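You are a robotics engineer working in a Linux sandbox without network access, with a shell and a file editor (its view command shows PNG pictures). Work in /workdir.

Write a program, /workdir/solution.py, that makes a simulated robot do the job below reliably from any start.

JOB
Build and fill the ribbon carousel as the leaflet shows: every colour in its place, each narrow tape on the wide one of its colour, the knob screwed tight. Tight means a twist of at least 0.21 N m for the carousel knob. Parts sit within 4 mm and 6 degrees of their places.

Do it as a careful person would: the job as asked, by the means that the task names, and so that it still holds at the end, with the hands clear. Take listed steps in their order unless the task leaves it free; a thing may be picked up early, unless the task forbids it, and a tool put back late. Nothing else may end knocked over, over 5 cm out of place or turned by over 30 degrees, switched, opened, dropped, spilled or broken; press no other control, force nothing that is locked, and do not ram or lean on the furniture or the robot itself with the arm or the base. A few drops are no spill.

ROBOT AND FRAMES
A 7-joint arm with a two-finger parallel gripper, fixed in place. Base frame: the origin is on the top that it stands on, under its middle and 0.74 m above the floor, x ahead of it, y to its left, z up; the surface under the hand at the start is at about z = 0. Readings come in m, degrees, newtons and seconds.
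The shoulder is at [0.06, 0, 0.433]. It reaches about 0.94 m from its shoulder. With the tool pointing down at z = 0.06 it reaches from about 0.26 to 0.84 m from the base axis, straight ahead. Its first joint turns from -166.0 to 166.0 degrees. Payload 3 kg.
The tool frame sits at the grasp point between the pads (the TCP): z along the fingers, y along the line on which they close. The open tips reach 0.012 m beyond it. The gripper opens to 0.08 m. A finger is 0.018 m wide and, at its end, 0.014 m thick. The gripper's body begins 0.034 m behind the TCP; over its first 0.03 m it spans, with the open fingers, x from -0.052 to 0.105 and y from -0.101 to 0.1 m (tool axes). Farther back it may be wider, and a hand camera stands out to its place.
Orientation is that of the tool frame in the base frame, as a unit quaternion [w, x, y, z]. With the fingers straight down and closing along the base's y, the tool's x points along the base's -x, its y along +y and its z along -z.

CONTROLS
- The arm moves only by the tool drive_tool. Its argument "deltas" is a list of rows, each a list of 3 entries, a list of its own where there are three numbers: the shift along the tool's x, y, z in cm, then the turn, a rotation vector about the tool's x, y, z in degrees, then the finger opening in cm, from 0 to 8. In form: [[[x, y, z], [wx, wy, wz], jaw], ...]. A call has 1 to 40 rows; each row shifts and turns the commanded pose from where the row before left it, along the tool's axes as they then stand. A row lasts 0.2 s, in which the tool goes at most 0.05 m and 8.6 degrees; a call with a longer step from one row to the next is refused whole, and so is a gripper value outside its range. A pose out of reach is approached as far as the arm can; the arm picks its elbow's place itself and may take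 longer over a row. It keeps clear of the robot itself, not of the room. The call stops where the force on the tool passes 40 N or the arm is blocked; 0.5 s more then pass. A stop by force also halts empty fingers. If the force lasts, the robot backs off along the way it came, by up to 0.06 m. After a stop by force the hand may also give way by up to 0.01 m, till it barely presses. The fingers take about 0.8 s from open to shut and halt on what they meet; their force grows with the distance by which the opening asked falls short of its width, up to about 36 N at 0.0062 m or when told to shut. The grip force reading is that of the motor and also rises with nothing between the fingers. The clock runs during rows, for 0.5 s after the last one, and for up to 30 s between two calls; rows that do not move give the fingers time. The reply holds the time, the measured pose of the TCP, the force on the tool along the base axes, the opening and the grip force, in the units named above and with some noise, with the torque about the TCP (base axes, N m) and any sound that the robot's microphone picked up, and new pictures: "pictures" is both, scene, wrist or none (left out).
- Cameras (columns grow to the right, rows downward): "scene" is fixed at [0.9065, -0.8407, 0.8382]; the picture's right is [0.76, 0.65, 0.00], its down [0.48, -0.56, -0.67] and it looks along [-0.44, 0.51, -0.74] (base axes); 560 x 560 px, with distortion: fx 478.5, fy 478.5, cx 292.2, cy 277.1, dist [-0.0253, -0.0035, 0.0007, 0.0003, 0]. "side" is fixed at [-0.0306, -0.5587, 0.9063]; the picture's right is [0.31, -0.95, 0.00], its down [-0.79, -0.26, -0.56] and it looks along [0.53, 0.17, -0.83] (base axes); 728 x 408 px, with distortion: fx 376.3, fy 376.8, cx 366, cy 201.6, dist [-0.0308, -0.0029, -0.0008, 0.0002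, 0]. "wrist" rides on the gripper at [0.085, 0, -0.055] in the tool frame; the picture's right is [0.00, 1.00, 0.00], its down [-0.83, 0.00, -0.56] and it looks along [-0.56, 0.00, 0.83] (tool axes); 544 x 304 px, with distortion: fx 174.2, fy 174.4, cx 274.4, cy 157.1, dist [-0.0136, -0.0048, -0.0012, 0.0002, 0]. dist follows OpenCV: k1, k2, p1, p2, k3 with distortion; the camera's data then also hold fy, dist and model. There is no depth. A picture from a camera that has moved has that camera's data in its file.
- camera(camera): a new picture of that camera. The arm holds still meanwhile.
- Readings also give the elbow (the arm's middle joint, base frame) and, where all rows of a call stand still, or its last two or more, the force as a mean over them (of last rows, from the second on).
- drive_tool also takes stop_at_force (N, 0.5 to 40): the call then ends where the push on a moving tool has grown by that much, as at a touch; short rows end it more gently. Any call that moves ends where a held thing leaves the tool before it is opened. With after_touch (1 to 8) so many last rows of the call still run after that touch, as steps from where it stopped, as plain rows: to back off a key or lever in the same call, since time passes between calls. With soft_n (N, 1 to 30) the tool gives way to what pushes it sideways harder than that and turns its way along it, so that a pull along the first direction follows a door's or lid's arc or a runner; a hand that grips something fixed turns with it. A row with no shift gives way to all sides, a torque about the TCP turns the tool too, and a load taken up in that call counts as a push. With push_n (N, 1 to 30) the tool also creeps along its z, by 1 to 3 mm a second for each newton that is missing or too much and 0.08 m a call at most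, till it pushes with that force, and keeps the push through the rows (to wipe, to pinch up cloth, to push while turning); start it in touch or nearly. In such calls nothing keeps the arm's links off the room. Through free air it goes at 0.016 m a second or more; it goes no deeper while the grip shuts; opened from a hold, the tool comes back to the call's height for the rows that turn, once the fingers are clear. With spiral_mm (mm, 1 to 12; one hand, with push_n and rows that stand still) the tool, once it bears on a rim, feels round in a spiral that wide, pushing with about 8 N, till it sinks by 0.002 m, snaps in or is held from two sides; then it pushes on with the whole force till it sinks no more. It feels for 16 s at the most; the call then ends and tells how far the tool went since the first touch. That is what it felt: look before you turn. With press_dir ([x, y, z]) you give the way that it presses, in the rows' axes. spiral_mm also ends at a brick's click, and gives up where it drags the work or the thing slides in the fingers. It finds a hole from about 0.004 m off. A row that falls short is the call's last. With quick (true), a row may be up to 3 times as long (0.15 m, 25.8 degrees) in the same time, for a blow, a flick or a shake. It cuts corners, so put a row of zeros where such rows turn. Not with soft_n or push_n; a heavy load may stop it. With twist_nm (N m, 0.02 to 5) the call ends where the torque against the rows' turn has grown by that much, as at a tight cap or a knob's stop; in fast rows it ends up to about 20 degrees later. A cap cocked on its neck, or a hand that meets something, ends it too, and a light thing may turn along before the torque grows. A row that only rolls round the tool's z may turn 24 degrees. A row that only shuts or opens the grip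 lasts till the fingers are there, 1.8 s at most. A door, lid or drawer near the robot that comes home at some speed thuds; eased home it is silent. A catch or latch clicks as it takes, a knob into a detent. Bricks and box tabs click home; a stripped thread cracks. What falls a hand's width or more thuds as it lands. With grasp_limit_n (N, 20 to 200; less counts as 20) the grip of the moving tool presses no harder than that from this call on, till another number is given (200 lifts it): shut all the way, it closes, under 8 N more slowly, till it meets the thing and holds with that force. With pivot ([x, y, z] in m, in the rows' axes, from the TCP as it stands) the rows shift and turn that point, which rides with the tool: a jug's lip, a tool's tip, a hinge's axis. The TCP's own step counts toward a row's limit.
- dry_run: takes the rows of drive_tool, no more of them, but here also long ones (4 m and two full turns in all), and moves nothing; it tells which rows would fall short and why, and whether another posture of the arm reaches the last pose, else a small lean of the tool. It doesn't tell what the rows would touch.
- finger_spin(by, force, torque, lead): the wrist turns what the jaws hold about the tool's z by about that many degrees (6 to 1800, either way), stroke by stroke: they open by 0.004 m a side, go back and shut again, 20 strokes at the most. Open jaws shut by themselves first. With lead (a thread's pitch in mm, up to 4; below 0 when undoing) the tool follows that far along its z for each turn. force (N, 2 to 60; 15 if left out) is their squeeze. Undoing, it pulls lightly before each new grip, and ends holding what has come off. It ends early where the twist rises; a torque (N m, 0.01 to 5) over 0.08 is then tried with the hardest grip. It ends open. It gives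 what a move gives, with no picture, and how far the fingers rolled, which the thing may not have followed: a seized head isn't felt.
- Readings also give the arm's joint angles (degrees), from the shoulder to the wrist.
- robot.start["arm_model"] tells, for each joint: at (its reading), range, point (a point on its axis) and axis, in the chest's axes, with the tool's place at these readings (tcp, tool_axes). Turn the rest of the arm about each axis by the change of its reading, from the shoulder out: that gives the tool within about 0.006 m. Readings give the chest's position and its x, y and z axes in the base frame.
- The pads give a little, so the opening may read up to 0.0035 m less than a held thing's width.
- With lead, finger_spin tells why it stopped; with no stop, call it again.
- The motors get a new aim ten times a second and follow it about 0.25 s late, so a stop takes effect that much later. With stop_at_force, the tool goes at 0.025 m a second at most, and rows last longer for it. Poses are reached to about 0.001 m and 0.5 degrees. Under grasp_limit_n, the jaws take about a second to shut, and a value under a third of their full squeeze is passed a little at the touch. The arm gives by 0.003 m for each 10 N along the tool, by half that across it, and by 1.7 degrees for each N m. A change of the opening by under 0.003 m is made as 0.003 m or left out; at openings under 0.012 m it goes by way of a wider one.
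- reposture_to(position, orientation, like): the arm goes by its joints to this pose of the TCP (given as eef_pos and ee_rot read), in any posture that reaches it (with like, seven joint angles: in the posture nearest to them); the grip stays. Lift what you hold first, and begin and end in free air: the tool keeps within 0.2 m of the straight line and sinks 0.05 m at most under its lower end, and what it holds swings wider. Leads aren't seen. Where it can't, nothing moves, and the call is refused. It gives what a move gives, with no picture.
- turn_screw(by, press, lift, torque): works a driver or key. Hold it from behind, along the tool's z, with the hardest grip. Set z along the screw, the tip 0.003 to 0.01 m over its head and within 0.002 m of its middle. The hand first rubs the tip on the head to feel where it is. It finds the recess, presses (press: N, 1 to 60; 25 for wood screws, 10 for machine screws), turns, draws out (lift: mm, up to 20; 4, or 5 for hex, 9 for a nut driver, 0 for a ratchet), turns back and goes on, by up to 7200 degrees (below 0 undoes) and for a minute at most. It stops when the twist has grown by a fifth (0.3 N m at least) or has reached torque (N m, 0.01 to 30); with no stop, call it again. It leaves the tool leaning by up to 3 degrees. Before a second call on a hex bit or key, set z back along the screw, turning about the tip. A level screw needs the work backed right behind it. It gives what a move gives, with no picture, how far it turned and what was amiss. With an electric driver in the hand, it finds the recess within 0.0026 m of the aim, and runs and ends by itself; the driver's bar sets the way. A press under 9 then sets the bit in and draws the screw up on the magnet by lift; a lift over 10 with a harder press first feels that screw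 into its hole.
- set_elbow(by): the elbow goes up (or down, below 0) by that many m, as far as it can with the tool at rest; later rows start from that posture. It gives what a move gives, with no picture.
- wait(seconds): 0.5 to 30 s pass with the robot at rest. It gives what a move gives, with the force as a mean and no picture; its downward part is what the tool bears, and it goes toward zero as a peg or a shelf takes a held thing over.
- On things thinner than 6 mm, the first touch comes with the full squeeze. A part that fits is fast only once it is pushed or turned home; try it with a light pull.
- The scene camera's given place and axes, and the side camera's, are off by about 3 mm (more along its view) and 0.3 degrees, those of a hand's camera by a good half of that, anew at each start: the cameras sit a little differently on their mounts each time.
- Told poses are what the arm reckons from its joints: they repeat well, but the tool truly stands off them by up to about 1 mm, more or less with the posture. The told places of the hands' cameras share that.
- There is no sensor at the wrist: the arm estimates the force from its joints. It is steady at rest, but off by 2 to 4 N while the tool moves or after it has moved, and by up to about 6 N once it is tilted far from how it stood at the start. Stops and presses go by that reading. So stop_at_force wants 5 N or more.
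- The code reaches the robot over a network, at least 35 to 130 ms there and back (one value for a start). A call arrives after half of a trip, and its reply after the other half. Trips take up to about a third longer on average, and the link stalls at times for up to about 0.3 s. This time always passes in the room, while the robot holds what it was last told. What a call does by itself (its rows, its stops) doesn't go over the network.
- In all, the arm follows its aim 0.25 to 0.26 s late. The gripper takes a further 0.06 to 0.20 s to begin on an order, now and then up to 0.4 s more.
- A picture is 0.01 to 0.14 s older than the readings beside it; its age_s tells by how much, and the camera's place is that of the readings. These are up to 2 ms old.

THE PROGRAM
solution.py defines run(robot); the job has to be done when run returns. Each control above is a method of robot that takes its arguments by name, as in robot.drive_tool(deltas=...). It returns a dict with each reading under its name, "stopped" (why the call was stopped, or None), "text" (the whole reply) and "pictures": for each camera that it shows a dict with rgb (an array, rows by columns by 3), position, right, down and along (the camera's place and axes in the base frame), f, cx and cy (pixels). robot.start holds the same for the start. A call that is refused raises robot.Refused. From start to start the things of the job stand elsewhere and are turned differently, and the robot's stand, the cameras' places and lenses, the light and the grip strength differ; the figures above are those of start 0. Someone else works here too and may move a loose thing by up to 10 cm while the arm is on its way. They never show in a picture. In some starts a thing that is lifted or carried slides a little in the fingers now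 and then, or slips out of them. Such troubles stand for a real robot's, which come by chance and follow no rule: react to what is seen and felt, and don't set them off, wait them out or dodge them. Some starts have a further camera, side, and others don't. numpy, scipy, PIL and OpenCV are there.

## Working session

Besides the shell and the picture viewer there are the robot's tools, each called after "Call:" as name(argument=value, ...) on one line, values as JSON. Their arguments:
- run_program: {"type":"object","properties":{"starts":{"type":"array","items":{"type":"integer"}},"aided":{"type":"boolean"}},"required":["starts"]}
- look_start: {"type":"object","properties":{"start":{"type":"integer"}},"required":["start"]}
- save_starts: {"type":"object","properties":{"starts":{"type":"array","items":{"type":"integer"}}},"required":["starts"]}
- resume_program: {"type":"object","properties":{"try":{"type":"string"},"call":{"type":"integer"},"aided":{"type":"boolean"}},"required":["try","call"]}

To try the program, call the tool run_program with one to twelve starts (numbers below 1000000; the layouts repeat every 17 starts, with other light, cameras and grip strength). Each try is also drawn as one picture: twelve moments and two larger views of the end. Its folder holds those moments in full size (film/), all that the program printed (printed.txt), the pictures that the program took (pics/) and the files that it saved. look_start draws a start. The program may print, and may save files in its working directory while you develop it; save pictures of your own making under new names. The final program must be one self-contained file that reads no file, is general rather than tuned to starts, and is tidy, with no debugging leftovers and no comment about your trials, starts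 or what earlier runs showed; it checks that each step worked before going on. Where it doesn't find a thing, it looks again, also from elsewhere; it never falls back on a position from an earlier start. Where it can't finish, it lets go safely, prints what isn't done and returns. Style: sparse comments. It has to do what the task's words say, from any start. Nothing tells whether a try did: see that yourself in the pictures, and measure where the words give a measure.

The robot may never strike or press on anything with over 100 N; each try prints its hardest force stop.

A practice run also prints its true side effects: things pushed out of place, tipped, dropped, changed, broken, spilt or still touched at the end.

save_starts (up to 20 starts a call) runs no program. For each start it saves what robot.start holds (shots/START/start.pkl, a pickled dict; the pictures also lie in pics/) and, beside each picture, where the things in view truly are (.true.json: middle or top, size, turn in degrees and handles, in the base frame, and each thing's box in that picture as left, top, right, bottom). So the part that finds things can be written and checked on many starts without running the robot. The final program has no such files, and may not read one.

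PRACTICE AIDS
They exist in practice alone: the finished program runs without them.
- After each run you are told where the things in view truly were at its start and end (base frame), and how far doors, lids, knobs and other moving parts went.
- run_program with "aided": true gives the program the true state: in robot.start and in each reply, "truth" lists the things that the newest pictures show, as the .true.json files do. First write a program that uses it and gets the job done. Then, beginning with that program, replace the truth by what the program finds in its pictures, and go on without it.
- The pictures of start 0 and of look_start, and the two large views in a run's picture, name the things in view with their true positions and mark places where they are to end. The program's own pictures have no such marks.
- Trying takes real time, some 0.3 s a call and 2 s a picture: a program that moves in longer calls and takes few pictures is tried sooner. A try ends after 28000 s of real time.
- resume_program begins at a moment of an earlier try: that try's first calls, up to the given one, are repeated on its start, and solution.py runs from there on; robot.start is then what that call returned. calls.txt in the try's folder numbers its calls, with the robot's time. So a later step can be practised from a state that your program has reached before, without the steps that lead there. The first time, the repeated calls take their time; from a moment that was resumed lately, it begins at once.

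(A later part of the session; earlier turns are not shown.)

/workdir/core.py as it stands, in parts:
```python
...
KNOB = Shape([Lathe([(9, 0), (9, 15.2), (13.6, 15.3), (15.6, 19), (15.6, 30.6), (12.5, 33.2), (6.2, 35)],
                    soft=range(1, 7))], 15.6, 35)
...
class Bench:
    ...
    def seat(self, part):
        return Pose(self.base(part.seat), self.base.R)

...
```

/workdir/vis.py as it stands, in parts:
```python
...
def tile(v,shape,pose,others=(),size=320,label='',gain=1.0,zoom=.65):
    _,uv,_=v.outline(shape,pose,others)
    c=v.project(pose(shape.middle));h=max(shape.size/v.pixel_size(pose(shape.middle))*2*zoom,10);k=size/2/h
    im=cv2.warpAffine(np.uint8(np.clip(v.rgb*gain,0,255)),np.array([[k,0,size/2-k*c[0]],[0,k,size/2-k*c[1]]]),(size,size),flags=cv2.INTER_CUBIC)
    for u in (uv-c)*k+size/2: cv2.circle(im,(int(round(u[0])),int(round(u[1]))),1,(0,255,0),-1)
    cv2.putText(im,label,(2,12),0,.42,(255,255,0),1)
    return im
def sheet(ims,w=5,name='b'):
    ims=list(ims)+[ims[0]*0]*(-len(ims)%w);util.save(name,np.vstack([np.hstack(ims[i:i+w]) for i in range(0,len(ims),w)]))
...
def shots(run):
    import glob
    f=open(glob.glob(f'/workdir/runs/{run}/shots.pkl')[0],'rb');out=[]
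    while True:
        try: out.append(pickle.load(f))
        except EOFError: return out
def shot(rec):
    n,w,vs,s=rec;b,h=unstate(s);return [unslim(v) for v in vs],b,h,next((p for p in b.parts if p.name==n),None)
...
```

View /workdir/view/b.png

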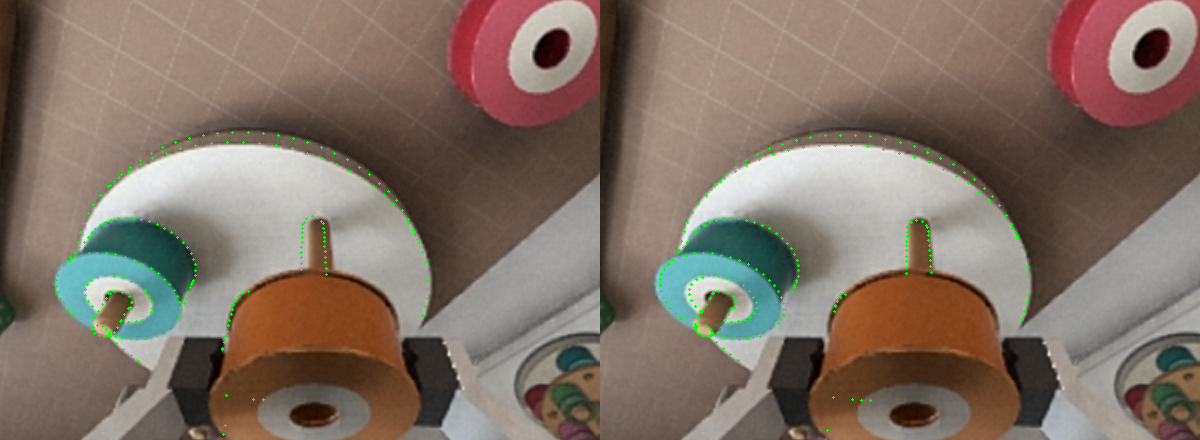

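Call:
run_program(starts=[64,66,67,68,69,70,71,72,73,74,75,76])

```text
start 64: the program ran to its end; ended at 793 s after 384 calls; force stops 0; side effects: none; picture: runs/037_start64/film.png
truly, at the start (base frame, m): spool dowel middle [0.442, -0.428, 0.038], turned 0.0 degrees; ribbon spool middle [0.36, -0.218, 0.022], turned 0.0 degrees; spool dowel middle [0.487, -0.428, 0.038], turned 0.0 degrees; ribbon spool middle [0.67, -0.503, 0.02], turned -104.0 degrees; spool dowel middle [0.532, -0.428, 0.038], turned 0.0 degrees; ribbon spool middle [0.774, -0.322, 0.022], turned 23.0 degrees; spool dowel middle [0.577, -0.428, 0.038], turned 0.0 degrees; ribbon spool middle [0.482, -0.504, 0.019], turned -1.0 degrees; carousel deck middle [0.22, -0.253, 0.035], turned 0.0 degrees; wide washi tape roll middle [0.686, -0.309, 0.022], turned -30.0 degrees; narrow washi tape roll middle [0.381, -0.501, 0.014], turned -60.0 degrees; wide washi tape roll middle [0.274, -0.487, 0.022], turned -67.0 degrees; narrow washi tape roll middle [0.748, -0.233, 0.017], turned -91.0 degrees; wide washi tape roll middle [0.854, -0.285, 0.022], turned 83.0 degrees; narrow washi tape roll middle [0.676, -0.411, 0.017], turned 48.0 degrees; wide washi tape roll middle [0.359, -0.324, 0.022], turned 120.0 degrees
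truly, at the end (base frame, m): spool dowel middle [0.571, -0.274, 0.044], turned -162.0 degrees; ribbon spool middle [0.571, -0.275, 0.044], turned -160.0 degrees; spool dowel middle [0.509, -0.212, 0.044], turned 179.0 degrees; ribbon spool middle [0.51, -0.212, 0.044], turned -142.0 degrees; spool dowel middle [0.447, -0.274, 0.044], turned 8.0 degrees; ribbon spool middle [0.447, -0.274, 0.044], turned -25.0 degrees; spool dowel middle [0.509, -0.336, 0.044], turned 130.0 degrees; ribbon spool middle [0.509, -0.337, 0.044], turned 31.0 degrees; carousel deck middle [0.509, -0.274, 0.088], turned -2.0 degrees; wide washi tape roll middle [0.549, -0.237, 0.081], turned -71.0 degrees; narrow washi tape roll middle [0.549, -0.236, 0.101], turned -80.0 degrees; wide washi tape roll middle [0.472, -0.235, 0.081], turned -28.0 degrees; narrow washi tape roll middle [0.471, -0.235, 0.101], turned -153.0 degrees; wide washi tape roll middle [0.47, -0.31, 0.081], turned 162.0 degrees; narrow washi tape roll middle [0.47, -0.311, 0.101], turned -55.0 degrees; wide washi tape roll middle [0.546, -0.314, 0.081], turned 168.0 degrees
The carousel is built and its knob is tight.

start 66: the program ran to its end; ended at 754 s after 356 calls; force stops 0; side effects: none; picture: runs/037_start66/film.png
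truly, at the start (base frame, m): spool dowel middle [0.58, -0.025, 0.038], turned 45.0 degrees; ribbon spool middle [0.374, 0.073, 0.022], turned 178.0 degrees; spool dowel middle [0.612, 0.007, 0.038], turned 45.0 degrees; ribbon spool middle [0.591, 0.286, 0.022], turned 48.0 degrees; spool dowel middle [0.644, 0.039, 0.038], turned 45.0 degrees; ribbon spool middle [0.629, 0.419, 0.019], turned 126.0 degrees; spool dowel middle [0.676, 0.07, 0.038], turned 45.0 degrees; ribbon spool middle [0.415, -0.233, 0.022], turned 59.0 degrees; carousel deck middle [0.299, -0.059, 0.035], turned 45.0 degrees; wide washi tape roll middle [0.783, 0.345, 0.022], turned -70.0 degrees; narrow washi tape roll middle [0.423, 0.001, 0.017], turned -154.0 degrees; wide washi tape roll middle [0.484, -0.176, 0.022], turned 17.0 degrees; narrow washi tape roll middle [0.731, 0.222, 0.017], turned 130.0 degrees; wide washi tape roll middle [0.807, 0.249, 0.022], turned 93.0 degrees; narrow washi tape roll middle [0.622, -0.048, 0.017], turned 122.0 degrees; wide washi tape roll middle [0.563, -0.112, 0.022], turned -13.0 degrees
truly, at the end (base frame, m): spool dowel middle [0.562, 0.176, 0.044], turned 127.0 degrees; ribbon spool middle [0.563, 0.175, 0.044], turned 23.0 degrees; spool dowel middle [0.474, 0.176, 0.044], turned -131.0 degrees; ribbon spool middle [0.474, 0.176, 0.044], turned -156.0 degrees; spool dowel middle [0.474, 0.089, 0.044], turned 60.0 degrees; ribbon spool middle [0.474, 0.089, 0.044], turned 36.0 degrees; spool dowel middle [0.562, 0.088, 0.044], turned 170.0 degrees; ribbon spool middle [0.561, 0.088, 0.044], turned 104.0 degrees; carousel deck middle [0.518, 0.133, 0.088], turned 44.0 degrees; wide washi tape roll middle [0.519, 0.187, 0.081], turned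 -147.0 degrees; narrow washi tape roll middle [0.518, 0.187, 0.101], turned 111.0 degrees; wide washi tape roll middle [0.463, 0.133, 0.081], turned 12.0 degrees; narrow washi tape roll middle [0.464, 0.133, 0.101], turned 15.0 degrees; wide washi tape roll middle [0.517, 0.08, 0.081], turned 88.0 degrees; narrow washi tape roll middle [0.518, 0.079, 0.101], turned 77.0 degrees; wide washi tape roll middle [0.571, 0.132, 0.081], turned 21.0 degrees
The carousel is built and its knob is tight.

start 67: the program ran to its end; ended at 710 s after 312 calls; force stops 0; side effects: none; picture: runs/037_start67/film.png
truly, at the start (base frame, m): spool dowel middle [0.428, 0.342, 0.038], turned 90.0 degrees; ribbon spool middle [0.218, 0.26, 0.022], turned 90.0 degrees; spool dowel middle [0.428, 0.387, 0.038], turned 90.0 degrees; ribbon spool middle [0.484, 0.467, 0.022], turned 174.0 degrees; spool dowel middle [0.428, 0.432, 0.038], turned 90.0 degrees; ribbon spool middle [0.483, 0.589, 0.022], turned 105.0 degrees; spool dowel middle [0.428, 0.477, 0.038], turned 90.0 degrees; ribbon spool middle [0.296, 0.255, 0.022], turned -32.0 degrees; carousel deck middle [0.253, 0.12, 0.035], turned 90.0 degrees; wide washi tape roll middle [0.452, 0.727, 0.022], turned 88.0 degrees; narrow washi tape roll middle [0.504, 0.26, 0.014], turned 169.0 degrees; wide washi tape roll middle [0.405, 0.033, 0.022], turned 125.0 degrees; narrow washi tape roll middle [0.157, 0.758, 0.015], turned -85.0 degrees; wide washi tape roll middle [0.325, 0.673, 0.022], turned -150.0 degrees; narrow washi tape roll middle [0.217, 0.624, 0.017], turned 17.0 degrees; wide washi tape roll middle [0.314, 0.797, 0.02], turned -16.0 degrees
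truly, at the end (base frame, m): spool dowel middle [0.273, 0.472, 0.044], turned 95.0 degrees; ribbon spool middle [0.273, 0.473, 0.044], turned 111.0 degrees; spool dowel middle [0.211, 0.41, 0.044], turned -90.0 degrees; ribbon spool middle [0.211, 0.41, 0.044], turned 45.0 degrees; spool dowel middle [0.273, 0.348, 0.044], turned 86.0 degrees; ribbon spool middle [0.274, 0.348, 0.044], turned 26.0 degrees; spool dowel middle [0.335, 0.41, 0.044], turned -141.0 degrees; ribbon spool middle [0.336, 0.411, 0.044], turned -21.0 degrees; carousel deck middle [0.273, 0.41, 0.089], turned 90.0 degrees; wide washi tape roll middle [0.234, 0.449, 0.082], turned 11.0 degrees; narrow washi tape roll middle [0.504, 0.26, 0.014], turned 169.0 degrees; wide washi tape roll middle [0.235, 0.372, 0.082], turned 136.0 degrees; narrow washi tape roll middle [0.156, 0.758, 0.015], turned -85.0 degrees; wide washi tape roll middle [0.311, 0.373, 0.082], turned -121.0 degrees; narrow washi tape roll middle [0.217, 0.624, 0.017], turned 17.0 degrees; wide washi tape roll middle [0.399, 0.836, 0.013], turned -38.0 degrees
wide pink tape: the wide pink tape left the fingers; trying again
Stopped: a step of the leaflet could not be finished.
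Not done: wide green tape, narrow green tape, narrow yellow tape, narrow blue tape, narrow pink tape, sleeve, knob.

start 68: the program ran to its end; ended at 879 s after 390 calls; force stops 0; side effects: none; picture: runs/037_start68/film.png
truly, at the start (base frame, m): spool dowel middle [0.392, -0.478, 0.038], turned 0.0 degrees; ribbon spool middle [0.31, -0.268, 0.022], turned 0.0 degrees; spool dowel middle [0.437, -0.478, 0.038], turned 0.0 degrees; ribbon spool middle [0.591, -0.438, 0.022], turned -89.0 degrees; spool dowel middle [0.482, -0.478, 0.038], turned 0.0 degrees; ribbon spool middle [0.61, -0.268, 0.022], turned 0.0 degrees; spool dowel middle [0.527, -0.478, 0.038], turned 0.0 degrees; ribbon spool middle [0.31, -0.358, 0.022], turned 0.0 degrees; carousel deck middle [0.17, -0.303, 0.035], turned 0.0 degrees; wide washi tape roll middle [0.708, -0.362, 0.022], turned 95.0 degrees; narrow washi tape roll middle [0.336, -0.547, 0.015], turned 96.0 degrees; wide washi tape roll middle [0.151, -0.467, 0.022], turned 151.0 degrees; narrow washi tape roll middle [0.854, -0.263, 0.013], turned 19.0 degrees; wide washi tape roll middle [0.69, -0.241, 0.022], turned -79.0 degrees; narrow washi tape roll middle [0.785, -0.204, 0.014], turned 4.0 degrees; wide washi tape roll middle [0.755, -0.479, 0.022], turned 29.0 degrees
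truly, at the end (base frame, m): spool dowel middle [0.521, -0.323, 0.044], turned 101.0 degrees; ribbon spool middle [0.521, -0.322, 0.044], turned -89.0 degrees; spool dowel middle [0.46, -0.26, 0.044], turned 172.0 degrees; ribbon spool middle [0.46, -0.261, 0.044], turned -137.0 degrees; spool dowel middle [0.397, -0.322, 0.044], turned 12.0 degrees; ribbon spool middle [0.397, -0.321, 0.044], turned -31.0 degrees; spool dowel middle [0.459, -0.384, 0.044], turned 123.0 degrees; ribbon spool middle [0.459, -0.383, 0.044], turned 30.0 degrees; carousel deck middle [0.459, -0.322, 0.088], turned 88.0 degrees; wide washi tape roll middle [0.499, -0.287, 0.081], turned 64.0 degrees; narrow washi tape roll middle [0.499, -0.287, 0.101], turned 28.0 degrees; wide washi tape roll middle [0.423, -0.284, 0.081], turned 49.0 degrees; narrow washi tape roll middle [0.423, -0.283, 0.101], turned 4.0 degrees; wide washi tape roll middle [0.42, -0.358, 0.081], turned -92.0 degrees; narrow washi tape roll middle [0.419, -0.36, 0.101], turned 4.0 degrees; wide washi tape roll middle [0.496, -0.362, 0.081], turned 139.0 degrees
The carousel is built and its knob is tight.

start 69: the program ran to its end; ended at 805 s after 383 calls; force stops 0; side effects: none; picture: runs/037_start69/film.png
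truly, at the start (base frame, m): spool dowel middle [0.428, -0.458, 0.038], turned 90.0 degrees; ribbon spool middle [0.218, -0.54, 0.022], turned 90.0 degrees; spool dowel middle [0.428, -0.413, 0.038], turned 90.0 degrees; ribbon spool middle [0.308, -0.24, 0.022], turned 90.0 degrees; spool dowel middle [0.428, -0.368, 0.038], turned 90.0 degrees; ribbon spool middle [0.228, -0.213, 0.022], turned -37.0 degrees; spool dowel middle [0.428, -0.323, 0.038], turned 90.0 degrees; ribbon spool middle [0.507, -0.506, 0.019], turned -66.0 degrees; carousel deck middle [0.253, -0.68, 0.035], turned 90.0 degrees; wide washi tape roll middle [0.483, -0.181, 0.022], turned -120.0 degrees; narrow washi tape roll middle [0.485, -0.386, 0.017], turned 142.0 degrees; wide washi tape roll middle [0.383, -0.566, 0.022], turned 175.0 degrees; narrow washi tape roll middle [0.374, -0.04, 0.017], turned -162.0 degrees; wide washi tape roll middle [0.479, -0.088, 0.022], turned 151.0 degrees; narrow washi tape roll middle [0.337, -0.167, 0.017], turned 131.0 degrees; wide washi tape roll middle [0.429, -0.262, 0.022], turned -113.0 degrees
truly, at the end (base frame, m): spool dowel middle [0.273, -0.328, 0.044], turned -93.0 degrees; ribbon spool middle [0.272, -0.328, 0.044], turned -30.0 degrees; spool dowel middle [0.211, -0.39, 0.044], turned 93.0 degrees; ribbon spool middle [0.21, -0.391, 0.044], turned 30.0 degrees; spool dowel middle [0.273, -0.452, 0.044], turned -178.0 degrees; ribbon spool middle [0.272, -0.453, 0.044], turned -177.0 degrees; spool dowel middle [0.335, -0.39, 0.044], turned -79.0 degrees; ribbon spool middle [0.336, -0.39, 0.044], turned -139.0 degrees; carousel deck middle [0.273, -0.39, 0.088], turned 91.0 degrees; wide washi tape roll middle [0.234, -0.353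, 0.081], turned 71.0 degrees; narrow washi tape roll middle [0.233, -0.354, 0.101], turned 73.0 degrees; wide washi tape roll middle [0.235, -0.43, 0.081], turned 158.0 degrees; narrow washi tape roll middle [0.235, -0.43, 0.101], turned 147.0 degrees; wide washi tape roll middle [0.312, -0.428, 0.082], turned -16.0 degrees; narrow washi tape roll middle [0.312, -0.428, 0.102], turned -27.0 degrees; wide washi tape roll middle [0.31, -0.351, 0.082], turned -140.0 degrees
The carousel is built and its knob is tight.

start 70: the program ran to its end; ended at 1891 s after 873 calls; force stops 0; side effects: none; picture: runs/037_start70/film.png
truly, at the start (base frame, m): spool dowel middle [0.616, 0.01, 0.038], turned 45.0 degrees; ribbon spool middle [0.409, 0.1, 0.022], turned 45.0 degrees; spool dowel middle [0.647, 0.042, 0.038], turned 45.0 degrees; ribbon spool middle [0.81, 0.369, 0.022], turned -119.0 degrees; spool dowel middle [0.679, 0.074, 0.038], turned 45.0 degrees; ribbon spool middle [0.716, 0.207, 0.022], turned 136.0 degrees; spool dowel middle [0.711, 0.106, 0.038], turned 45.0 degrees; ribbon spool middle [0.472, 0.037, 0.022], turned 45.0 degrees; carousel deck middle [0.37, -0.056, 0.035], turned -41.0 degrees; wide washi tape roll middle [0.734, 0.313, 0.022], turned 45.0 degrees; narrow washi tape roll middle [0.576, -0.091, 0.017], turned 96.0 degrees; wide washi tape roll middle [0.503, -0.122, 0.022], turned -94.0 degrees; narrow washi tape roll middle [0.678, 0.468, 0.013], turned 51.0 degrees; wide washi tape roll middle [0.695, 0.377, 0.022], turned -10.0 degrees; narrow washi tape roll middle [0.799, 0.275, 0.017], turned 0.0 degrees; wide washi tape roll middle [0.782, 0.103, 0.022], turned 0.0 degrees
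truly, at the end (base frame, m): spool dowel middle [0.597, 0.212, 0.044], turned 132.0 degrees; ribbon spool middle [0.596, 0.212, 0.044], turned 50.0 degrees; spool dowel middle [0.509, 0.212, 0.044], turned -129.0 degrees; ribbon spool middle [0.509, 0.211, 0.044], turned 22.0 degrees; spool dowel middle [0.51, 0.124, 0.044], turned 62.0 degrees; ribbon spool middle [0.51, 0.123, 0.044], turned 71.0 degrees; spool dowel middle [0.597, 0.124, 0.044], turned 180.0 degrees; ribbon spool middle [0.598, 0.123, 0.044], turned 70.0 degrees; carousel deck middle [0.554, 0.168, 0.089], turned -44.0 degrees; wide washi tape roll middle [0.553, 0.222, 0.082], turned 22.0 degrees; narrow washi tape roll middle [0.553, 0.221, 0.102], turned -38.0 degrees; wide washi tape roll middle [0.501, 0.166, 0.082], turned -148.0 degrees; narrow washi tape roll middle [0.501, 0.167, 0.102], turned -136.0 degrees; wide washi tape roll middle [0.556, 0.113, 0.081], turned -55.0 degrees; narrow washi tape roll middle [0.555, 0.113, 0.101], turned -114.0 degrees; wide washi tape roll middle [0.608, 0.168, 0.082], turned -153.0 degrees
knob: the knob has not taken its thread; trying again
knob: the knob is not to be seen; trying again
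knob: the knob is not to be seen; trying again
knob: the knob is not to be seen; trying again
Stopped: a step of the leaflet could not be finished.
Not done: knob.

start 71: the program ran to its end; ended at 833 s after 378 calls; force stops 0; side effects: none; picture: runs/037_start71/film.png
truly, at the start (base frame, m): spool dowel middle [0.545, -0.06, 0.038], turned 45.0 degrees; ribbon spool middle [0.355, -0.007, 0.022], turned -144.0 degrees; spool dowel middle [0.577, -0.029, 0.038], turned 45.0 degrees; ribbon spool middle [0.781, 0.089, 0.022], turned 113.0 degrees; spool dowel middle [0.608, 0.003, 0.038], turned 45.0 degrees; ribbon spool middle [0.579, 0.197, 0.022], turned -124.0 degrees; spool dowel middle [0.64, 0.035, 0.038], turned 45.0 degrees; ribbon spool middle [0.68, 0.0, 0.022], turned -162.0 degrees; carousel deck middle [0.264, -0.094, 0.035], turned 45.0 degrees; wide washi tape roll middle [0.706, 0.294, 0.022], turned -4.0 degrees; narrow washi tape roll middle [0.496, -0.165, 0.017], turned -89.0 degrees; wide washi tape roll middle [0.442, -0.108, 0.022], turned 71.0 degrees; narrow washi tape roll middle [0.65, 0.435, 0.014], turned 122.0 degrees; wide washi tape roll middle [0.559, 0.284, 0.022], turned -66.0 degrees; narrow washi tape roll middle [0.737, 0.202, 0.017], turned -93.0 degrees; wide washi tape roll middle [0.567, -0.122, 0.022], turned -61.0 degrees
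truly, at the end (base frame, m): spool dowel middle [0.527, 0.14, 0.044], turned 121.0 degrees; ribbon spool middle [0.527, 0.141, 0.044], turned -149.0 degrees; spool dowel middle [0.439, 0.14, 0.044], turned -141.0 degrees; ribbon spool middle [0.439, 0.14, 0.044], turned 100.0 degrees; spool dowel middle [0.439, 0.053, 0.044], turned 63.0 degrees; ribbon spool middle [0.44, 0.052, 0.044], turned 125.0 degrees; spool dowel middle [0.527, 0.052, 0.044], turned 152.0 degrees; ribbon spool middle [0.528, 0.053, 0.044], turned -178.0 degrees; carousel deck middle [0.483, 0.096, 0.088], turned 136.0 degrees; wide washi tape roll middle [0.481, 0.151, 0.081], turned -147.0 degrees; narrow washi tape roll middle [0.482, 0.151, 0.101], turned -94.0 degrees; wide washi tape roll middle [0.429, 0.095, 0.081], turned 76.0 degrees; narrow washi tape roll middle [0.429, 0.096, 0.101], turned 155.0 degrees; wide washi tape roll middle [0.483, 0.042, 0.082], turned -81.0 degrees; narrow washi tape roll middle [0.484, 0.042, 0.102], turned 162.0 degrees; wide washi tape roll middle [0.537, 0.097, 0.082], turned 106.0 degrees
orange spool: the orange spool left the fingers; trying again
The carousel is built and its knob is tight.

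start 72: the program ran to its end; ended at 744 s after 362 calls; force stops 0; side effects: none; picture: runs/037_start72/film.png
truly, at the start (base frame, m): spool dowel middle [0.428, -0.458, 0.038], turned 90.0 degrees; ribbon spool middle [0.194, -0.547, 0.022], turned -147.0 degrees; spool dowel middle [0.428, -0.413, 0.038], turned 90.0 degrees; ribbon spool middle [0.486, -0.373, 0.022], turned 117.0 degrees; spool dowel middle [0.428, -0.368, 0.038], turned 90.0 degrees; ribbon spool middle [0.481, -0.27, 0.022], turned -18.0 degrees; spool dowel middle [0.428, -0.323, 0.038], turned 90.0 degrees; ribbon spool middle [0.308, -0.54, 0.022], turned 90.0 degrees; carousel deck middle [0.253, -0.68, 0.035], turned 90.0 degrees; wide washi tape roll middle [0.353, -0.243, 0.022], turned 13.0 degrees; narrow washi tape roll middle [0.4, -0.597, 0.017], turned -14.0 degrees; wide washi tape roll middle [0.399, -0.692, 0.022], turned -53.0 degrees; narrow washi tape roll middle [0.187, -0.166, 0.017], turned -59.0 degrees; wide washi tape roll middle [0.262, -0.012, 0.022], turned 70.0 degrees; narrow washi tape roll middle [0.487, -0.16, 0.017], turned -28.0 degrees; wide washi tape roll middle [0.406, -0.128, 0.022], turned 147.0 degrees
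truly, at the end (base frame, m): spool dowel middle [0.273, -0.328, 0.044], turned -99.0 degrees; ribbon spool middle [0.273, -0.329, 0.044], turned 113.0 degrees; spool dowel middle [0.211, -0.39, 0.044], turned 92.0 degrees; ribbon spool middle [0.211, -0.391, 0.044], turned 116.0 degrees; spool dowel middle [0.273, -0.452, 0.044], turned -180.0 degrees; ribbon spool middle [0.272, -0.453, 0.044], turned 172.0 degrees; spool dowel middle [0.335, -0.39, 0.044], turned -80.0 degrees; ribbon spool middle [0.335, -0.39, 0.044], turned 60.0 degrees; carousel deck middle [0.273, -0.39, 0.088], turned 91.0 degrees; wide washi tape roll middle [0.234, -0.353, 0.081], turned -17.0 degrees; narrow washi tape roll middle [0.234, -0.353, 0.101], turned -93.0 degrees; wide washi tape roll middle [0.236, -0.43, 0.081], turned -12.0 degrees; narrow washi tape roll middle [0.235, -0.429, 0.101], turned -109.0 degrees; wide washi tape roll middle [0.312, -0.428, 0.082], turned 12.0 degrees; narrow washi tape roll middle [0.311, -0.428, 0.102], turned 94.0 degrees; wide washi tape roll middle [0.311, -0.351, 0.082], turned 120.0 degrees
The carousel is built and its knob is tight.

start 73: the program ran to its end; ended at 754 s after 361 calls; force stops 0; side effects: none; picture: runs/037_start73/film.png
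truly, at the start (base frame, m): spool dowel middle [0.392, -0.478, 0.038], turned 0.0 degrees; ribbon spool middle [0.31, -0.249, 0.022], turned -111.0 degrees; spool dowel middle [0.437, -0.478, 0.038], turned 0.0 degrees; ribbon spool middle [0.809, -0.384, 0.022], turned 152.0 degrees; spool dowel middle [0.482, -0.478, 0.038], turned 0.0 degrees; ribbon spool middle [0.746, -0.492, 0.022], turned -156.0 degrees; spool dowel middle [0.527, -0.478, 0.038], turned 0.0 degrees; ribbon spool middle [0.308, -0.518, 0.022], turned -57.0 degrees; carousel deck middle [0.17, -0.303, 0.035], turned 0.0 degrees; wide washi tape roll middle [0.449, -0.552, 0.019], turned -115.0 degrees; narrow washi tape roll middle [0.303, -0.443, 0.017], turned -171.0 degrees; wide washi tape roll middle [0.21, -0.499, 0.022], turned 20.0 degrees; narrow washi tape roll middle [0.765, -0.218, 0.017], turned -111.0 degrees; wide washi tape roll middle [0.607, -0.516, 0.022], turned 104.0 degrees; narrow washi tape roll middle [0.63, -0.333, 0.017], turned 0.0 degrees; wide washi tape roll middle [0.319, -0.36, 0.022], turned -93.0 degrees
truly, at the end (base frame, m): spool dowel middle [0.52, -0.323, 0.044], turned 91.0 degrees; ribbon spool middle [0.521, -0.324, 0.044], turned -133.0 degrees; spool dowel middle [0.457, -0.262, 0.044], turned -179.0 degrees; ribbon spool middle [0.457, -0.263, 0.044], turned 33.0 degrees; spool dowel middle [0.396, -0.325, 0.044], turned 10.0 degrees; ribbon spool middle [0.395, -0.325, 0.044], turned -76.0 degrees; spool dowel middle [0.459, -0.386, 0.044], turned 141.0 degrees; ribbon spool middle [0.458, -0.387, 0.044], turned -37.0 degrees; carousel deck middle [0.458, -0.324, 0.088], turned 0.0 degrees; wide washi tape roll middle [0.495, -0.286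, 0.081], turned -144.0 degrees; narrow washi tape roll middle [0.497, -0.286, 0.101], turned 139.0 degrees; wide washi tape roll middle [0.419, -0.286, 0.081], turned -59.0 degrees; narrow washi tape roll middle [0.419, -0.287, 0.101], turned 150.0 degrees; wide washi tape roll middle [0.42, -0.362, 0.081], turned 133.0 degrees; narrow washi tape roll middle [0.419, -0.363, 0.101], turned -89.0 degrees; wide washi tape roll middle [0.496, -0.362, 0.081], turned -34.0 degrees
The carousel is built and its knob is tight.

start 74: the program ran to its end; ended at 787 s after 372 calls; force stops 0; side effects: none; picture: runs/037_start74/film.png
truly, at the start (base frame, m): spool dowel middle [0.342, -0.478, 0.038], turned 0.0 degrees; ribbon spool middle [0.26, -0.268, 0.022], turned 0.0 degrees; spool dowel middle [0.387, -0.478, 0.038], turned 0.0 degrees; ribbon spool middle [0.607, -0.5, 0.022], turned -4.0 degrees; spool dowel middle [0.432, -0.478, 0.038], turned 0.0 degrees; ribbon spool middle [0.553, -0.261, 0.022], turned 171.0 degrees; spool dowel middle [0.477, -0.478, 0.038], turned 0.0 degrees; ribbon spool middle [0.471, -0.541, 0.022], turned -160.0 degrees; carousel deck middle [0.12, -0.303, 0.035], turned 0.0 degrees; wide washi tape roll middle [0.708, -0.206, 0.02], turned -3.0 degrees; narrow washi tape roll middle [0.265, -0.479, 0.017], turned 158.0 degrees; wide washi tape roll middle [0.024, -0.475, 0.02], turned 160.0 degrees; narrow washi tape roll middle [0.558, -0.341, 0.017], turned -79.0 degrees; wide washi tape roll middle [0.803, -0.252, 0.018], turned 165.0 degrees; narrow washi tape roll middle [0.369, -0.537, 0.017], turned 96.0 degrees; wide washi tape roll middle [0.693, -0.516, 0.022], turned 63.0 degrees
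truly, at the end (base frame, m): spool dowel middle [0.471, -0.323, 0.044], turned 90.0 degrees; ribbon spool middle [0.471, -0.322, 0.044], turned 0.0 degrees; spool dowel middle [0.409, -0.261, 0.044], turned -6.0 degrees; ribbon spool middle [0.41, -0.26, 0.044], turned -114.0 degrees; spool dowel middle [0.347, -0.323, 0.044], turned -94.0 degrees; ribbon spool middle [0.348, -0.323, 0.044], turned 82.0 degrees; spool dowel middle [0.409, -0.385, 0.044], turned -22.0 degrees; ribbon spool middle [0.409, -0.384, 0.044], turned -180.0 degrees; carousel deck middle [0.41, -0.323, 0.088], turned 0.0 degrees; wide washi tape roll middle [0.448, -0.286, 0.081], turned 75.0 degrees; narrow washi tape roll middle [0.448, -0.285, 0.101], turned 27.0 degrees; wide washi tape roll middle [0.372, -0.285, 0.081], turned 131.0 degrees; narrow washi tape roll middle [0.371, -0.284, 0.101], turned 140.0 degrees; wide washi tape roll middle [0.372, -0.361, 0.082], turned -108.0 degrees; narrow washi tape roll middle [0.371, -0.361, 0.102], turned 155.0 degrees; wide washi tape roll middle [0.448, -0.362, 0.082], turned -166.0 degrees
The carousel is built and its knob is tight.

start 75: the program ran to its end; ended at 2043 s after 1002 calls; force stops 0; side effects: none; picture: runs/037_start75/film.png
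truly, at the start (base frame, m): spool dowel middle [0.545, -0.06, 0.038], turned 45.0 degrees; ribbon spool middle [0.421, -0.139, 0.022], turned 45.0 degrees; spool dowel middle [0.577, -0.029, 0.038], turned 45.0 degrees; ribbon spool middle [0.642, -0.045, 0.022], turned 125.0 degrees; spool dowel middle [0.608, 0.003, 0.038], turned 45.0 degrees; ribbon spool middle [0.576, 0.213, 0.022], turned 154.0 degrees; spool dowel middle [0.64, 0.035, 0.038], turned 45.0 degrees; ribbon spool middle [0.494, -0.189, 0.022], turned 80.0 degrees; carousel deck middle [0.264, -0.094, 0.035], turned 45.0 degrees; wide washi tape roll middle [0.764, 0.238, 0.022], turned 48.0 degrees; narrow washi tape roll middle [0.584, -0.109, 0.017], turned -164.0 degrees; wide washi tape roll middle [0.385, -0.031, 0.022], turned 68.0 degrees; narrow washi tape roll middle [0.653, 0.414, 0.017], turned 113.0 degrees; wide washi tape roll middle [0.849, 0.208, 0.022], turned -47.0 degrees; narrow washi tape roll middle [0.768, 0.086, 0.017], turned -124.0 degrees; wide washi tape roll middle [0.676, 0.182, 0.022], turned -17.0 degrees
truly, at the end (base frame, m): spool dowel middle [0.527, 0.141, 0.044], turned 132.0 degrees; ribbon spool middle [0.526, 0.141, 0.044], turned 21.0 degrees; spool dowel middle [0.439, 0.139, 0.044], turned -131.0 degrees; ribbon spool middle [0.438, 0.139, 0.044], turned 1.0 degrees; spool dowel middle [0.439, 0.052, 0.044], turned 51.0 degrees; ribbon spool middle [0.439, 0.052, 0.044], turned 130.0 degrees; spool dowel middle [0.527, 0.053, 0.044], turned 148.0 degrees; ribbon spool middle [0.527, 0.052, 0.044], turned 95.0 degrees; carousel deck middle [0.483, 0.096, 0.089], turned 136.0 degrees; wide washi tape roll middle [0.481, 0.151, 0.082], turned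 -35.0 degrees; narrow washi tape roll middle [0.482, 0.15, 0.102], turned 155.0 degrees; wide washi tape roll middle [0.43, 0.096, 0.082], turned 15.0 degrees; narrow washi tape roll middle [0.43, 0.096, 0.102], turned -90.0 degrees; wide washi tape roll middle [0.484, 0.043, 0.082], turned 69.0 degrees; narrow washi tape roll middle [0.485, 0.043, 0.102], turned -148.0 degrees; wide washi tape roll middle [0.537, 0.098, 0.082], turned 100.0 degrees
knob: the knob has not taken its thread; trying again
knob: the knob is not to be seen; trying again
knob: the knob is not to be seen; trying again
knob: the knob is not to be seen; trying again
knob: the knob is not to be seen; trying again
knob: the knob is not to be seen; trying again
knob: the knob is not to be seen; trying again
knob: the knob is not to be seen; trying again
Stopped: a step of the leaflet could not be finished.
Not done: knob.

start 76: the program ran to its end; ended at 752 s after 353 calls; force stops 0; side effects: none; picture: runs/037_start76/film.png
truly, at the start (base frame, m): spool dowel middle [0.478, 0.342, 0.038], turned 90.0 degrees; ribbon spool middle [0.436, 0.176, 0.022], turned -142.0 degrees; spool dowel middle [0.478, 0.387, 0.038], turned 90.0 degrees; ribbon spool middle [0.269, 0.554, 0.022], turned 80.0 degrees; spool dowel middle [0.478, 0.432, 0.038], turned 90.0 degrees; ribbon spool middle [0.36, 0.646, 0.022], turned 120.0 degrees; spool dowel middle [0.478, 0.477, 0.038], turned 90.0 degrees; ribbon spool middle [0.531, 0.166, 0.022], turned -171.0 degrees; carousel deck middle [0.303, 0.12, 0.035], turned 90.0 degrees; wide washi tape roll middle [0.236, 0.787, 0.022], turned -157.0 degrees; narrow washi tape roll middle [0.55, 0.472, 0.015], turned -142.0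 degrees; wide washi tape roll middle [0.464, 0.035, 0.022], turned 93.0 degrees; narrow washi tape roll middle [0.258, 0.663, 0.017], turned 57.0 degrees; wide washi tape roll middle [0.31, 0.785, 0.022], turned -177.0 degrees; narrow washi tape roll middle [0.435, 0.565, 0.017], turned -136.0 degrees; wide washi tape roll middle [0.52, 0.618, 0.022], turned -91.0 degrees
truly, at the end (base frame, m): spool dowel middle [0.323, 0.471, 0.044], turned -176.0 degrees; ribbon spool middle [0.322, 0.471, 0.044], turned -161.0 degrees; spool dowel middle [0.261, 0.41, 0.044], turned -91.0 degrees; ribbon spool middle [0.261, 0.409, 0.044], turned 41.0 degrees; spool dowel middle [0.323, 0.348, 0.044], turned 99.0 degrees; ribbon spool middle [0.323, 0.347, 0.044], turned 60.0 degrees; spool dowel middle [0.385, 0.41, 0.044], turned -160.0 degrees; ribbon spool middle [0.385, 0.409, 0.044], turned -101.0 degrees; carousel deck middle [0.324, 0.41, 0.088], turned 179.0 degrees; wide washi tape roll middle [0.286, 0.449, 0.081], turned -8.0 degrees; narrow washi tape roll middle [0.286, 0.449, 0.101], turned 175.0 degrees; wide washi tape roll middle [0.284, 0.372, 0.081], turned -8.0 degrees; narrow washi tape roll middle [0.284, 0.373, 0.101], turned -34.0 degrees; wide washi tape roll middle [0.36, 0.371, 0.081], turned -48.0 degrees; narrow washi tape roll middle [0.36, 0.371, 0.101], turned 172.0 degrees; wide washi tape roll middle [0.362, 0.447, 0.081], turned 49.0 degrees
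The carousel is built and its knob is tight.
```

```bash
cd /workdir; for s in 70 75; do grep -A32 "== knob" runs/037_start$s/log.txt | head -40 | cut -c1-200; echo; done; grep -A14 "== wide green" runs/037_start67/log.txt | head -24 | cut -c1-200; cat > t43.py <<'EOF'
from vis import *
ims=[]
for run in ('037_start70','037_start75'):
    r=[x for x in shots(run) if x[0]=='knob']
    print([x[1] for x in r])
    for x in r[2:6]:
        vs,b,h,p=shot(x); v=vs[0]; ims.append(tile(v,KNOB,b.seat(p),size=300,zoom=2.2,label=x[1]))
sheet(ims,4)
EOF
python3 t43.py
```

```text
== knob call 331 t 563.1
 grasp knob 0.206 [0.0, 0.0, -1.0] 180.0
route 2 [[0.595, -0.053, 0.135], [0.421, -0.177, 0.108]] [-26.0, 23.0, 0.0, 152.0, 0.0, 5.0, -26.0]
  spot knob 0.678 [-1.46, -0.3, 0.07] [0.4198, -0.1774, 0.0091] 0.009
 grasp knob 0.09 [0.0, 0.0, -1.0] 180.0
  spot knob 0.713 [-0.2914, 0.2999, 0.2275] [0.4195, -0.1771, 0.0093] 0.01
  force 42.8
  closed 0.03 0.031 [0.15, 0.0, 24.41]
 berth 0.09 -93.882
route 2 [[0.524, -0.03, 0.167], [0.554, 0.168, 0.188]] [19.0, 20.0, 0.0, 133.0, 0.0, 27.0, -68.0]
  held 0.667 [-0.56, -0.02, -0.18] [0.0, 0.24, -0.0]
  base 0.64 [0.54, -0.77, 0.0] -0.292
  gap [-0.62, 0.04, 9.88] 8.5
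  gap [-0.62, 0.04, 9.88] 8.5
  spin the grip shut on nothing s rolled: 210.0 strokes: 2 stopped: the grip shut on nothing
  spun True 0.043 9.861 [0.0, -0.0, 0.01]
TROUBLE the knob has not taken its thread [0.5559, 0.1629, 0.1645] 0.045
  base 0.574 [-0.17, 0.24, 0.0] -0.003
  after -0.008 [0.0, -0.17, -0.14] 0.071
route 1 [[0.593, 0.18, 0.155]] [19.0, 29.0, -0.0, 124.0, -0.0, 27.0, -10.0]
route 1 [[0.555, 0.167, 0.195]] [19.0, 19.0, -0.0, 133.0, -0.0, 28.0, 100.0]
route 1 [[0.555, 0.167, 0.195]] [19.0, 19.0, -0.0, 133.0, -0.0, 28.0, -150.0]
  after 0.113 [0.02, -0.55, -0.47] 0.129
== knob call 357 t 626.7
route 2 [[0.593, 0.18, 0.18], [0.593, 0.18, 0.155]] [19.0, 29.0, -0.0, 124.0, -0.0, 27.0, -10.0]
route 1 [[0.555, 0.167, 0.195]] [19.0, 19.0, -0.0, 133.0, -0.0, 28.0, 100.0]
route 1 [[0.555, 0.167, 0.195]] [19.0, 19.0, -0.0, 133.0, -0.0, 28.0, -150.0]
stock knob [0.16, 0.15, 0.1] 0.149
route 1 [[0.473, -0.091, 0.229]] [-12.0, 2.0, -0.0, 152.0, 0.0, 26.0, -147.0]
route 1 [[0.643, 0.079, 0.229]] [8.0, 23.0, -0.0, 119.0, -0.0, 38.0, -127.0]
route 1 [[0.813, 0.249, 0.229]] [18.0, 62.0, -0.0, 50.0, 0.0, 68.0, -117.0]
stock knob [0.26, 0.23, 0.23] 0.201
route 2 [[0.717, -0.059, 0.195], [0.417, -0.204, 0.169]] [-30.0, 12.0, -0.0, 153.0, -0.0, 15.0, 15.0]
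route 1 [[0.544, -0.077, 0.169]] [-9.0, 20.0, -0.0, 139.0, -0.0, 22.0, 36.0]
route 1 [[0.671, 0.051, 0.169]] [5.0, 34.0, -0.0, 113.0, -0.0, 34.0, 50.0]
route 1 [[0.799, 0.178, 0.169]] [14.0, 58.0, -0.0, 68.0, -0.0, 55.0, 59.0]
route 1 [[0.775, 0.252, 0.169]] [19.0, 57.0, -0.0, 68.0, -0.0, 54.0, 64.0]
route 1 [[0.728, 0.381, 0.169]] [30.0, 60.0, -0.0, 64.0, -0.0, 56.0, 75.0]
route 1 [[0.679, 0.298, 0.169]] [26.0, 44.0, -0.0, 94.0, -0.0, 42.0, 71.0]
route 1 [[0.551, 0.171, 0.209]] [19.0, 17.0, -0.0, 133.0, -0.0, 29.0, 64.0]

== knob call 316 t 527.0
 grasp knob 0.134 [0.0, -0.0, -1.0] 70.0
route 2 [[0.487, -0.071, 0.165], [0.426, -0.224, 0.108]] [-32.0, 25.0, 0.0, 147.0, 0.0, 8.0, 78.0]
  spot knob 0.756 [-0.42, 1.21, -0.07] [0.4252, -0.223, 0.0087] 0.01
 grasp knob 0.091 [0.0, -0.0, -1.0] 70.0
  spot knob 0.712 [0.19, -0.43, -0.04] [0.4254, -0.2234, 0.0086] 0.023
  force 29.9
  closed 0.03 0.031 [0.15, 0.0, 24.48]
 berth 0.084 156.253
route 2 [[0.488, -0.069, 0.173], [0.484, 0.097, 0.188]] [13.0, 10.0, -0.0, 150.0, -0.0, 20.0, 37.0]
  held 0.624 [-0.1082, 0.1904, 0.1545] [-0.0, 0.24, 0.0]
  base 0.597 [-0.51, -0.11, 0.0] -0.043
  gap [-0.18, -0.1, 8.56] 8.5
  gap [-0.18, -0.1, 8.56] 8.5
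  spin the grip shut on nothing s rolled: 110.0 strokes: 2 stopped: the grip shut on nothing
  spun True 0.12 11.838 [0.0, -0.0, 0.01]
TROUBLE the knob has not taken its thread [0.4861, 0.0922, 0.165] 0.045
  base 0.639 [-0.11, -0.09, 0.0] 0.226
  after 0.138 [0.19, -0.4, -0.61] 0.069
route 1 [[0.522, 0.106, 0.155]] [13.0, 20.0, 0.0, 141.0, 0.0, 18.0, -10.0]
route 1 [[0.483, 0.097, 0.195]] [13.0, 9.0, 0.0, 150.0, 0.0, 21.0, 100.0]
route 1 [[0.483, 0.097, 0.195]] [13.0, 9.0, 0.0, 150.0, 0.0, 21.0, -150.0]
  after 0.075 [0.54, 0.38, -0.32] 0.126
== knob call 342 t 584.9
route 2 [[0.522, 0.106, 0.18], [0.522, 0.106, 0.155]] [13.0, 20.0, 0.0, 141.0, 0.0, 18.0, -10.0]
route 1 [[0.483, 0.097, 0.195]] [13.0, 9.0, 0.0, 150.0, 0.0, 21.0, 100.0]
route 1 [[0.483, 0.097, 0.195]] [13.0, 9.0, 0.0, 150.0, 0.0, 21.0, -150.0]
stock knob [0.16, 0.13, 0.13] 0.127
route 1 [[0.402, -0.161, 0.229]] [-25.0, -4.0, 0.0, 160.0, -0.0, 24.0, -160.0]
route 1 [[0.571, 0.009, 0.229]] [1.0, 13.0, 0.0, 135.0, 0.0, 31.0, -134.0]
route 1 [[0.741, 0.179, 0.229]] [15.0, 41.0, 0.0, 89.0, 0.0, 50.0, -120.0]
stock knob [0.45, 0.24, 0.22] 0.451
 grasp knob 10.573 [-0.37, -0.22, -0.9] 30.882
route 1 [[0.751, -0.017, 0.085]] [-1.0, 71.0, 6.0, 54.0, -18.0, 79.0, -202.0]
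  spot knob 0.14 [-1.75, 13.11, -0.16] [0.7008, -0.0329, 0.0121] 80.532
stock knob [0.2, 0.15, 0.14] 0.087
route 1 [[0.717, -0.037, 0.14]] [-3.0, 43.0, 0.0, 101.0, 0.0, 36.0, -10.0]
route 1 [[0.717, -0.037, 0.14]] [-3.0, 43.0, 0.0, 101.0, 0.0, 36.0, 100.0]
route 1 [[0.717, -0.037, 0.14]] [-3.0, 43.0, 0.0, 101.0, 0.0, 36.0, -150.0]
stock knob [0.17, 0.1, 0.08] 0.073

== wide green tape call 169 t 299.3
 grasp wide green tape 8.42 [0.25, 0.34, -0.91] -104.897
route 2 [[0.275, 0.41, 0.192], [0.293, 0.771, 0.096]] [78.0, 67.0, -6.0, 70.0, -11.0, 20.0, 13.0]
  spot wide green tape 0.319 [26.11, -17.53, 24.25] [0.3394, 0.7745, 0.0318] 93.779
HEMMED wide green tape [0.36, 0.82, -0.0] [0.0, 0.0, 1.0]
== wide yellow tape call 173 t 308.7
 grasp wide yellow tape 0.385 [0.0, -0.0, -1.0] -110.0
route 1 [[0.325, 0.674, 0.1]] [69.0, 58.0, -0.0, 78.0, -0.0, 43.0, -1.0]
  spot wide yellow tape 0.927 [0.21, -0.69, -0.04] [0.3249, 0.673, 0.0085] 0.051
  spot wide green tape 0.253 [7.95, -20.79, 22.76] [0.3667, 0.8027, 0.0222] 90.845
  twins 0.91 0.617
 grasp wide yellow tape 0.324 [0.0, 0.0, -1.0] -110.0
  spot wide yellow tape 0.901 [0.04, 0.05, 0.18] [0.3249, 0.673, 0.0087] 0.042
  force 43.7
  closed 0.043 0.044 [0.39, 0.0, 16.4]
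--
== wide green tape call 238 t 431.0
HEMMED wide green tape [0.4, 0.84, -0.0] [0.0, 0.0, 1.0]
route 2 [[0.234, 0.448, 0.165], [0.338, 0.688, 0.14]] [68.0, 57.0, 0.0, 74.0, -0.0, 49.0, -10.0]
route 1 [[0.338, 0.688, 0.14]] [68.0, 57.0, 0.0, 74.0, -0.0, 49.0, 100.0]
route 1 [[0.338, 0.688, 0.14]] [68.0, 57.0, 0.0, 74.0, -0.0, 49.0, -150.0]
  spot wide green tape 0.841 [0.66, 0.83, -0.76] [0.4, 0.84, -0.0] 0.068
== wide green tape call 245 t 455.0
HEMMED wide green tape [0.4, 0.84, -0.0] [0.0, 0.0, 1.0]
['far', 'near', 'over', 'spun', 'after', 'survey', 'survey', 'survey', 'survey', 'survey', 'survey', 'survey', 'survey', 'survey', 'survey', 'survey', 'survey', 'survey', 'survey', 'survey', 'far', 'survey', 'survey', 'survey', 'survey', 'survey', 'far', 'survey', 'survey', 'survey', 'survey', 'survey', 'far', 'survey', 'survey', 'survey', 'survey', 'survey', 'far', 'survey', 'survey', 'survey', 'survey', 'survey', 'survey', 'survey', 'survey', 'survey', 'survey', 'survey', 'survey', 'survey', 'survey', 'survey']
['far', 'near', 'over', 'spun', 'after', 'survey', 'survey', 'survey', 'far', 'survey', 'survey', 'survey', 'survey', 'survey', 'survey', 'far', 'survey', 'survey', 'survey', 'survey', 'survey', 'survey', 'survey', 'far', 'survey', 'survey', 'survey', 'survey', 'survey', 'survey', 'survey', 'survey', 'survey', 'far', 'survey', 'survey', 'survey', 'far', 'survey', 'survey', 'survey', 'survey', 'survey', 'survey', 'survey', 'survey', 'far', 'survey', 'survey', 'survey', 'survey', 'survey', 'survey', 'survey', 'survey', 'survey', 'survey', 'survey', 'survey', 'survey', 'far', 'survey', 'survey', 'survey']
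```

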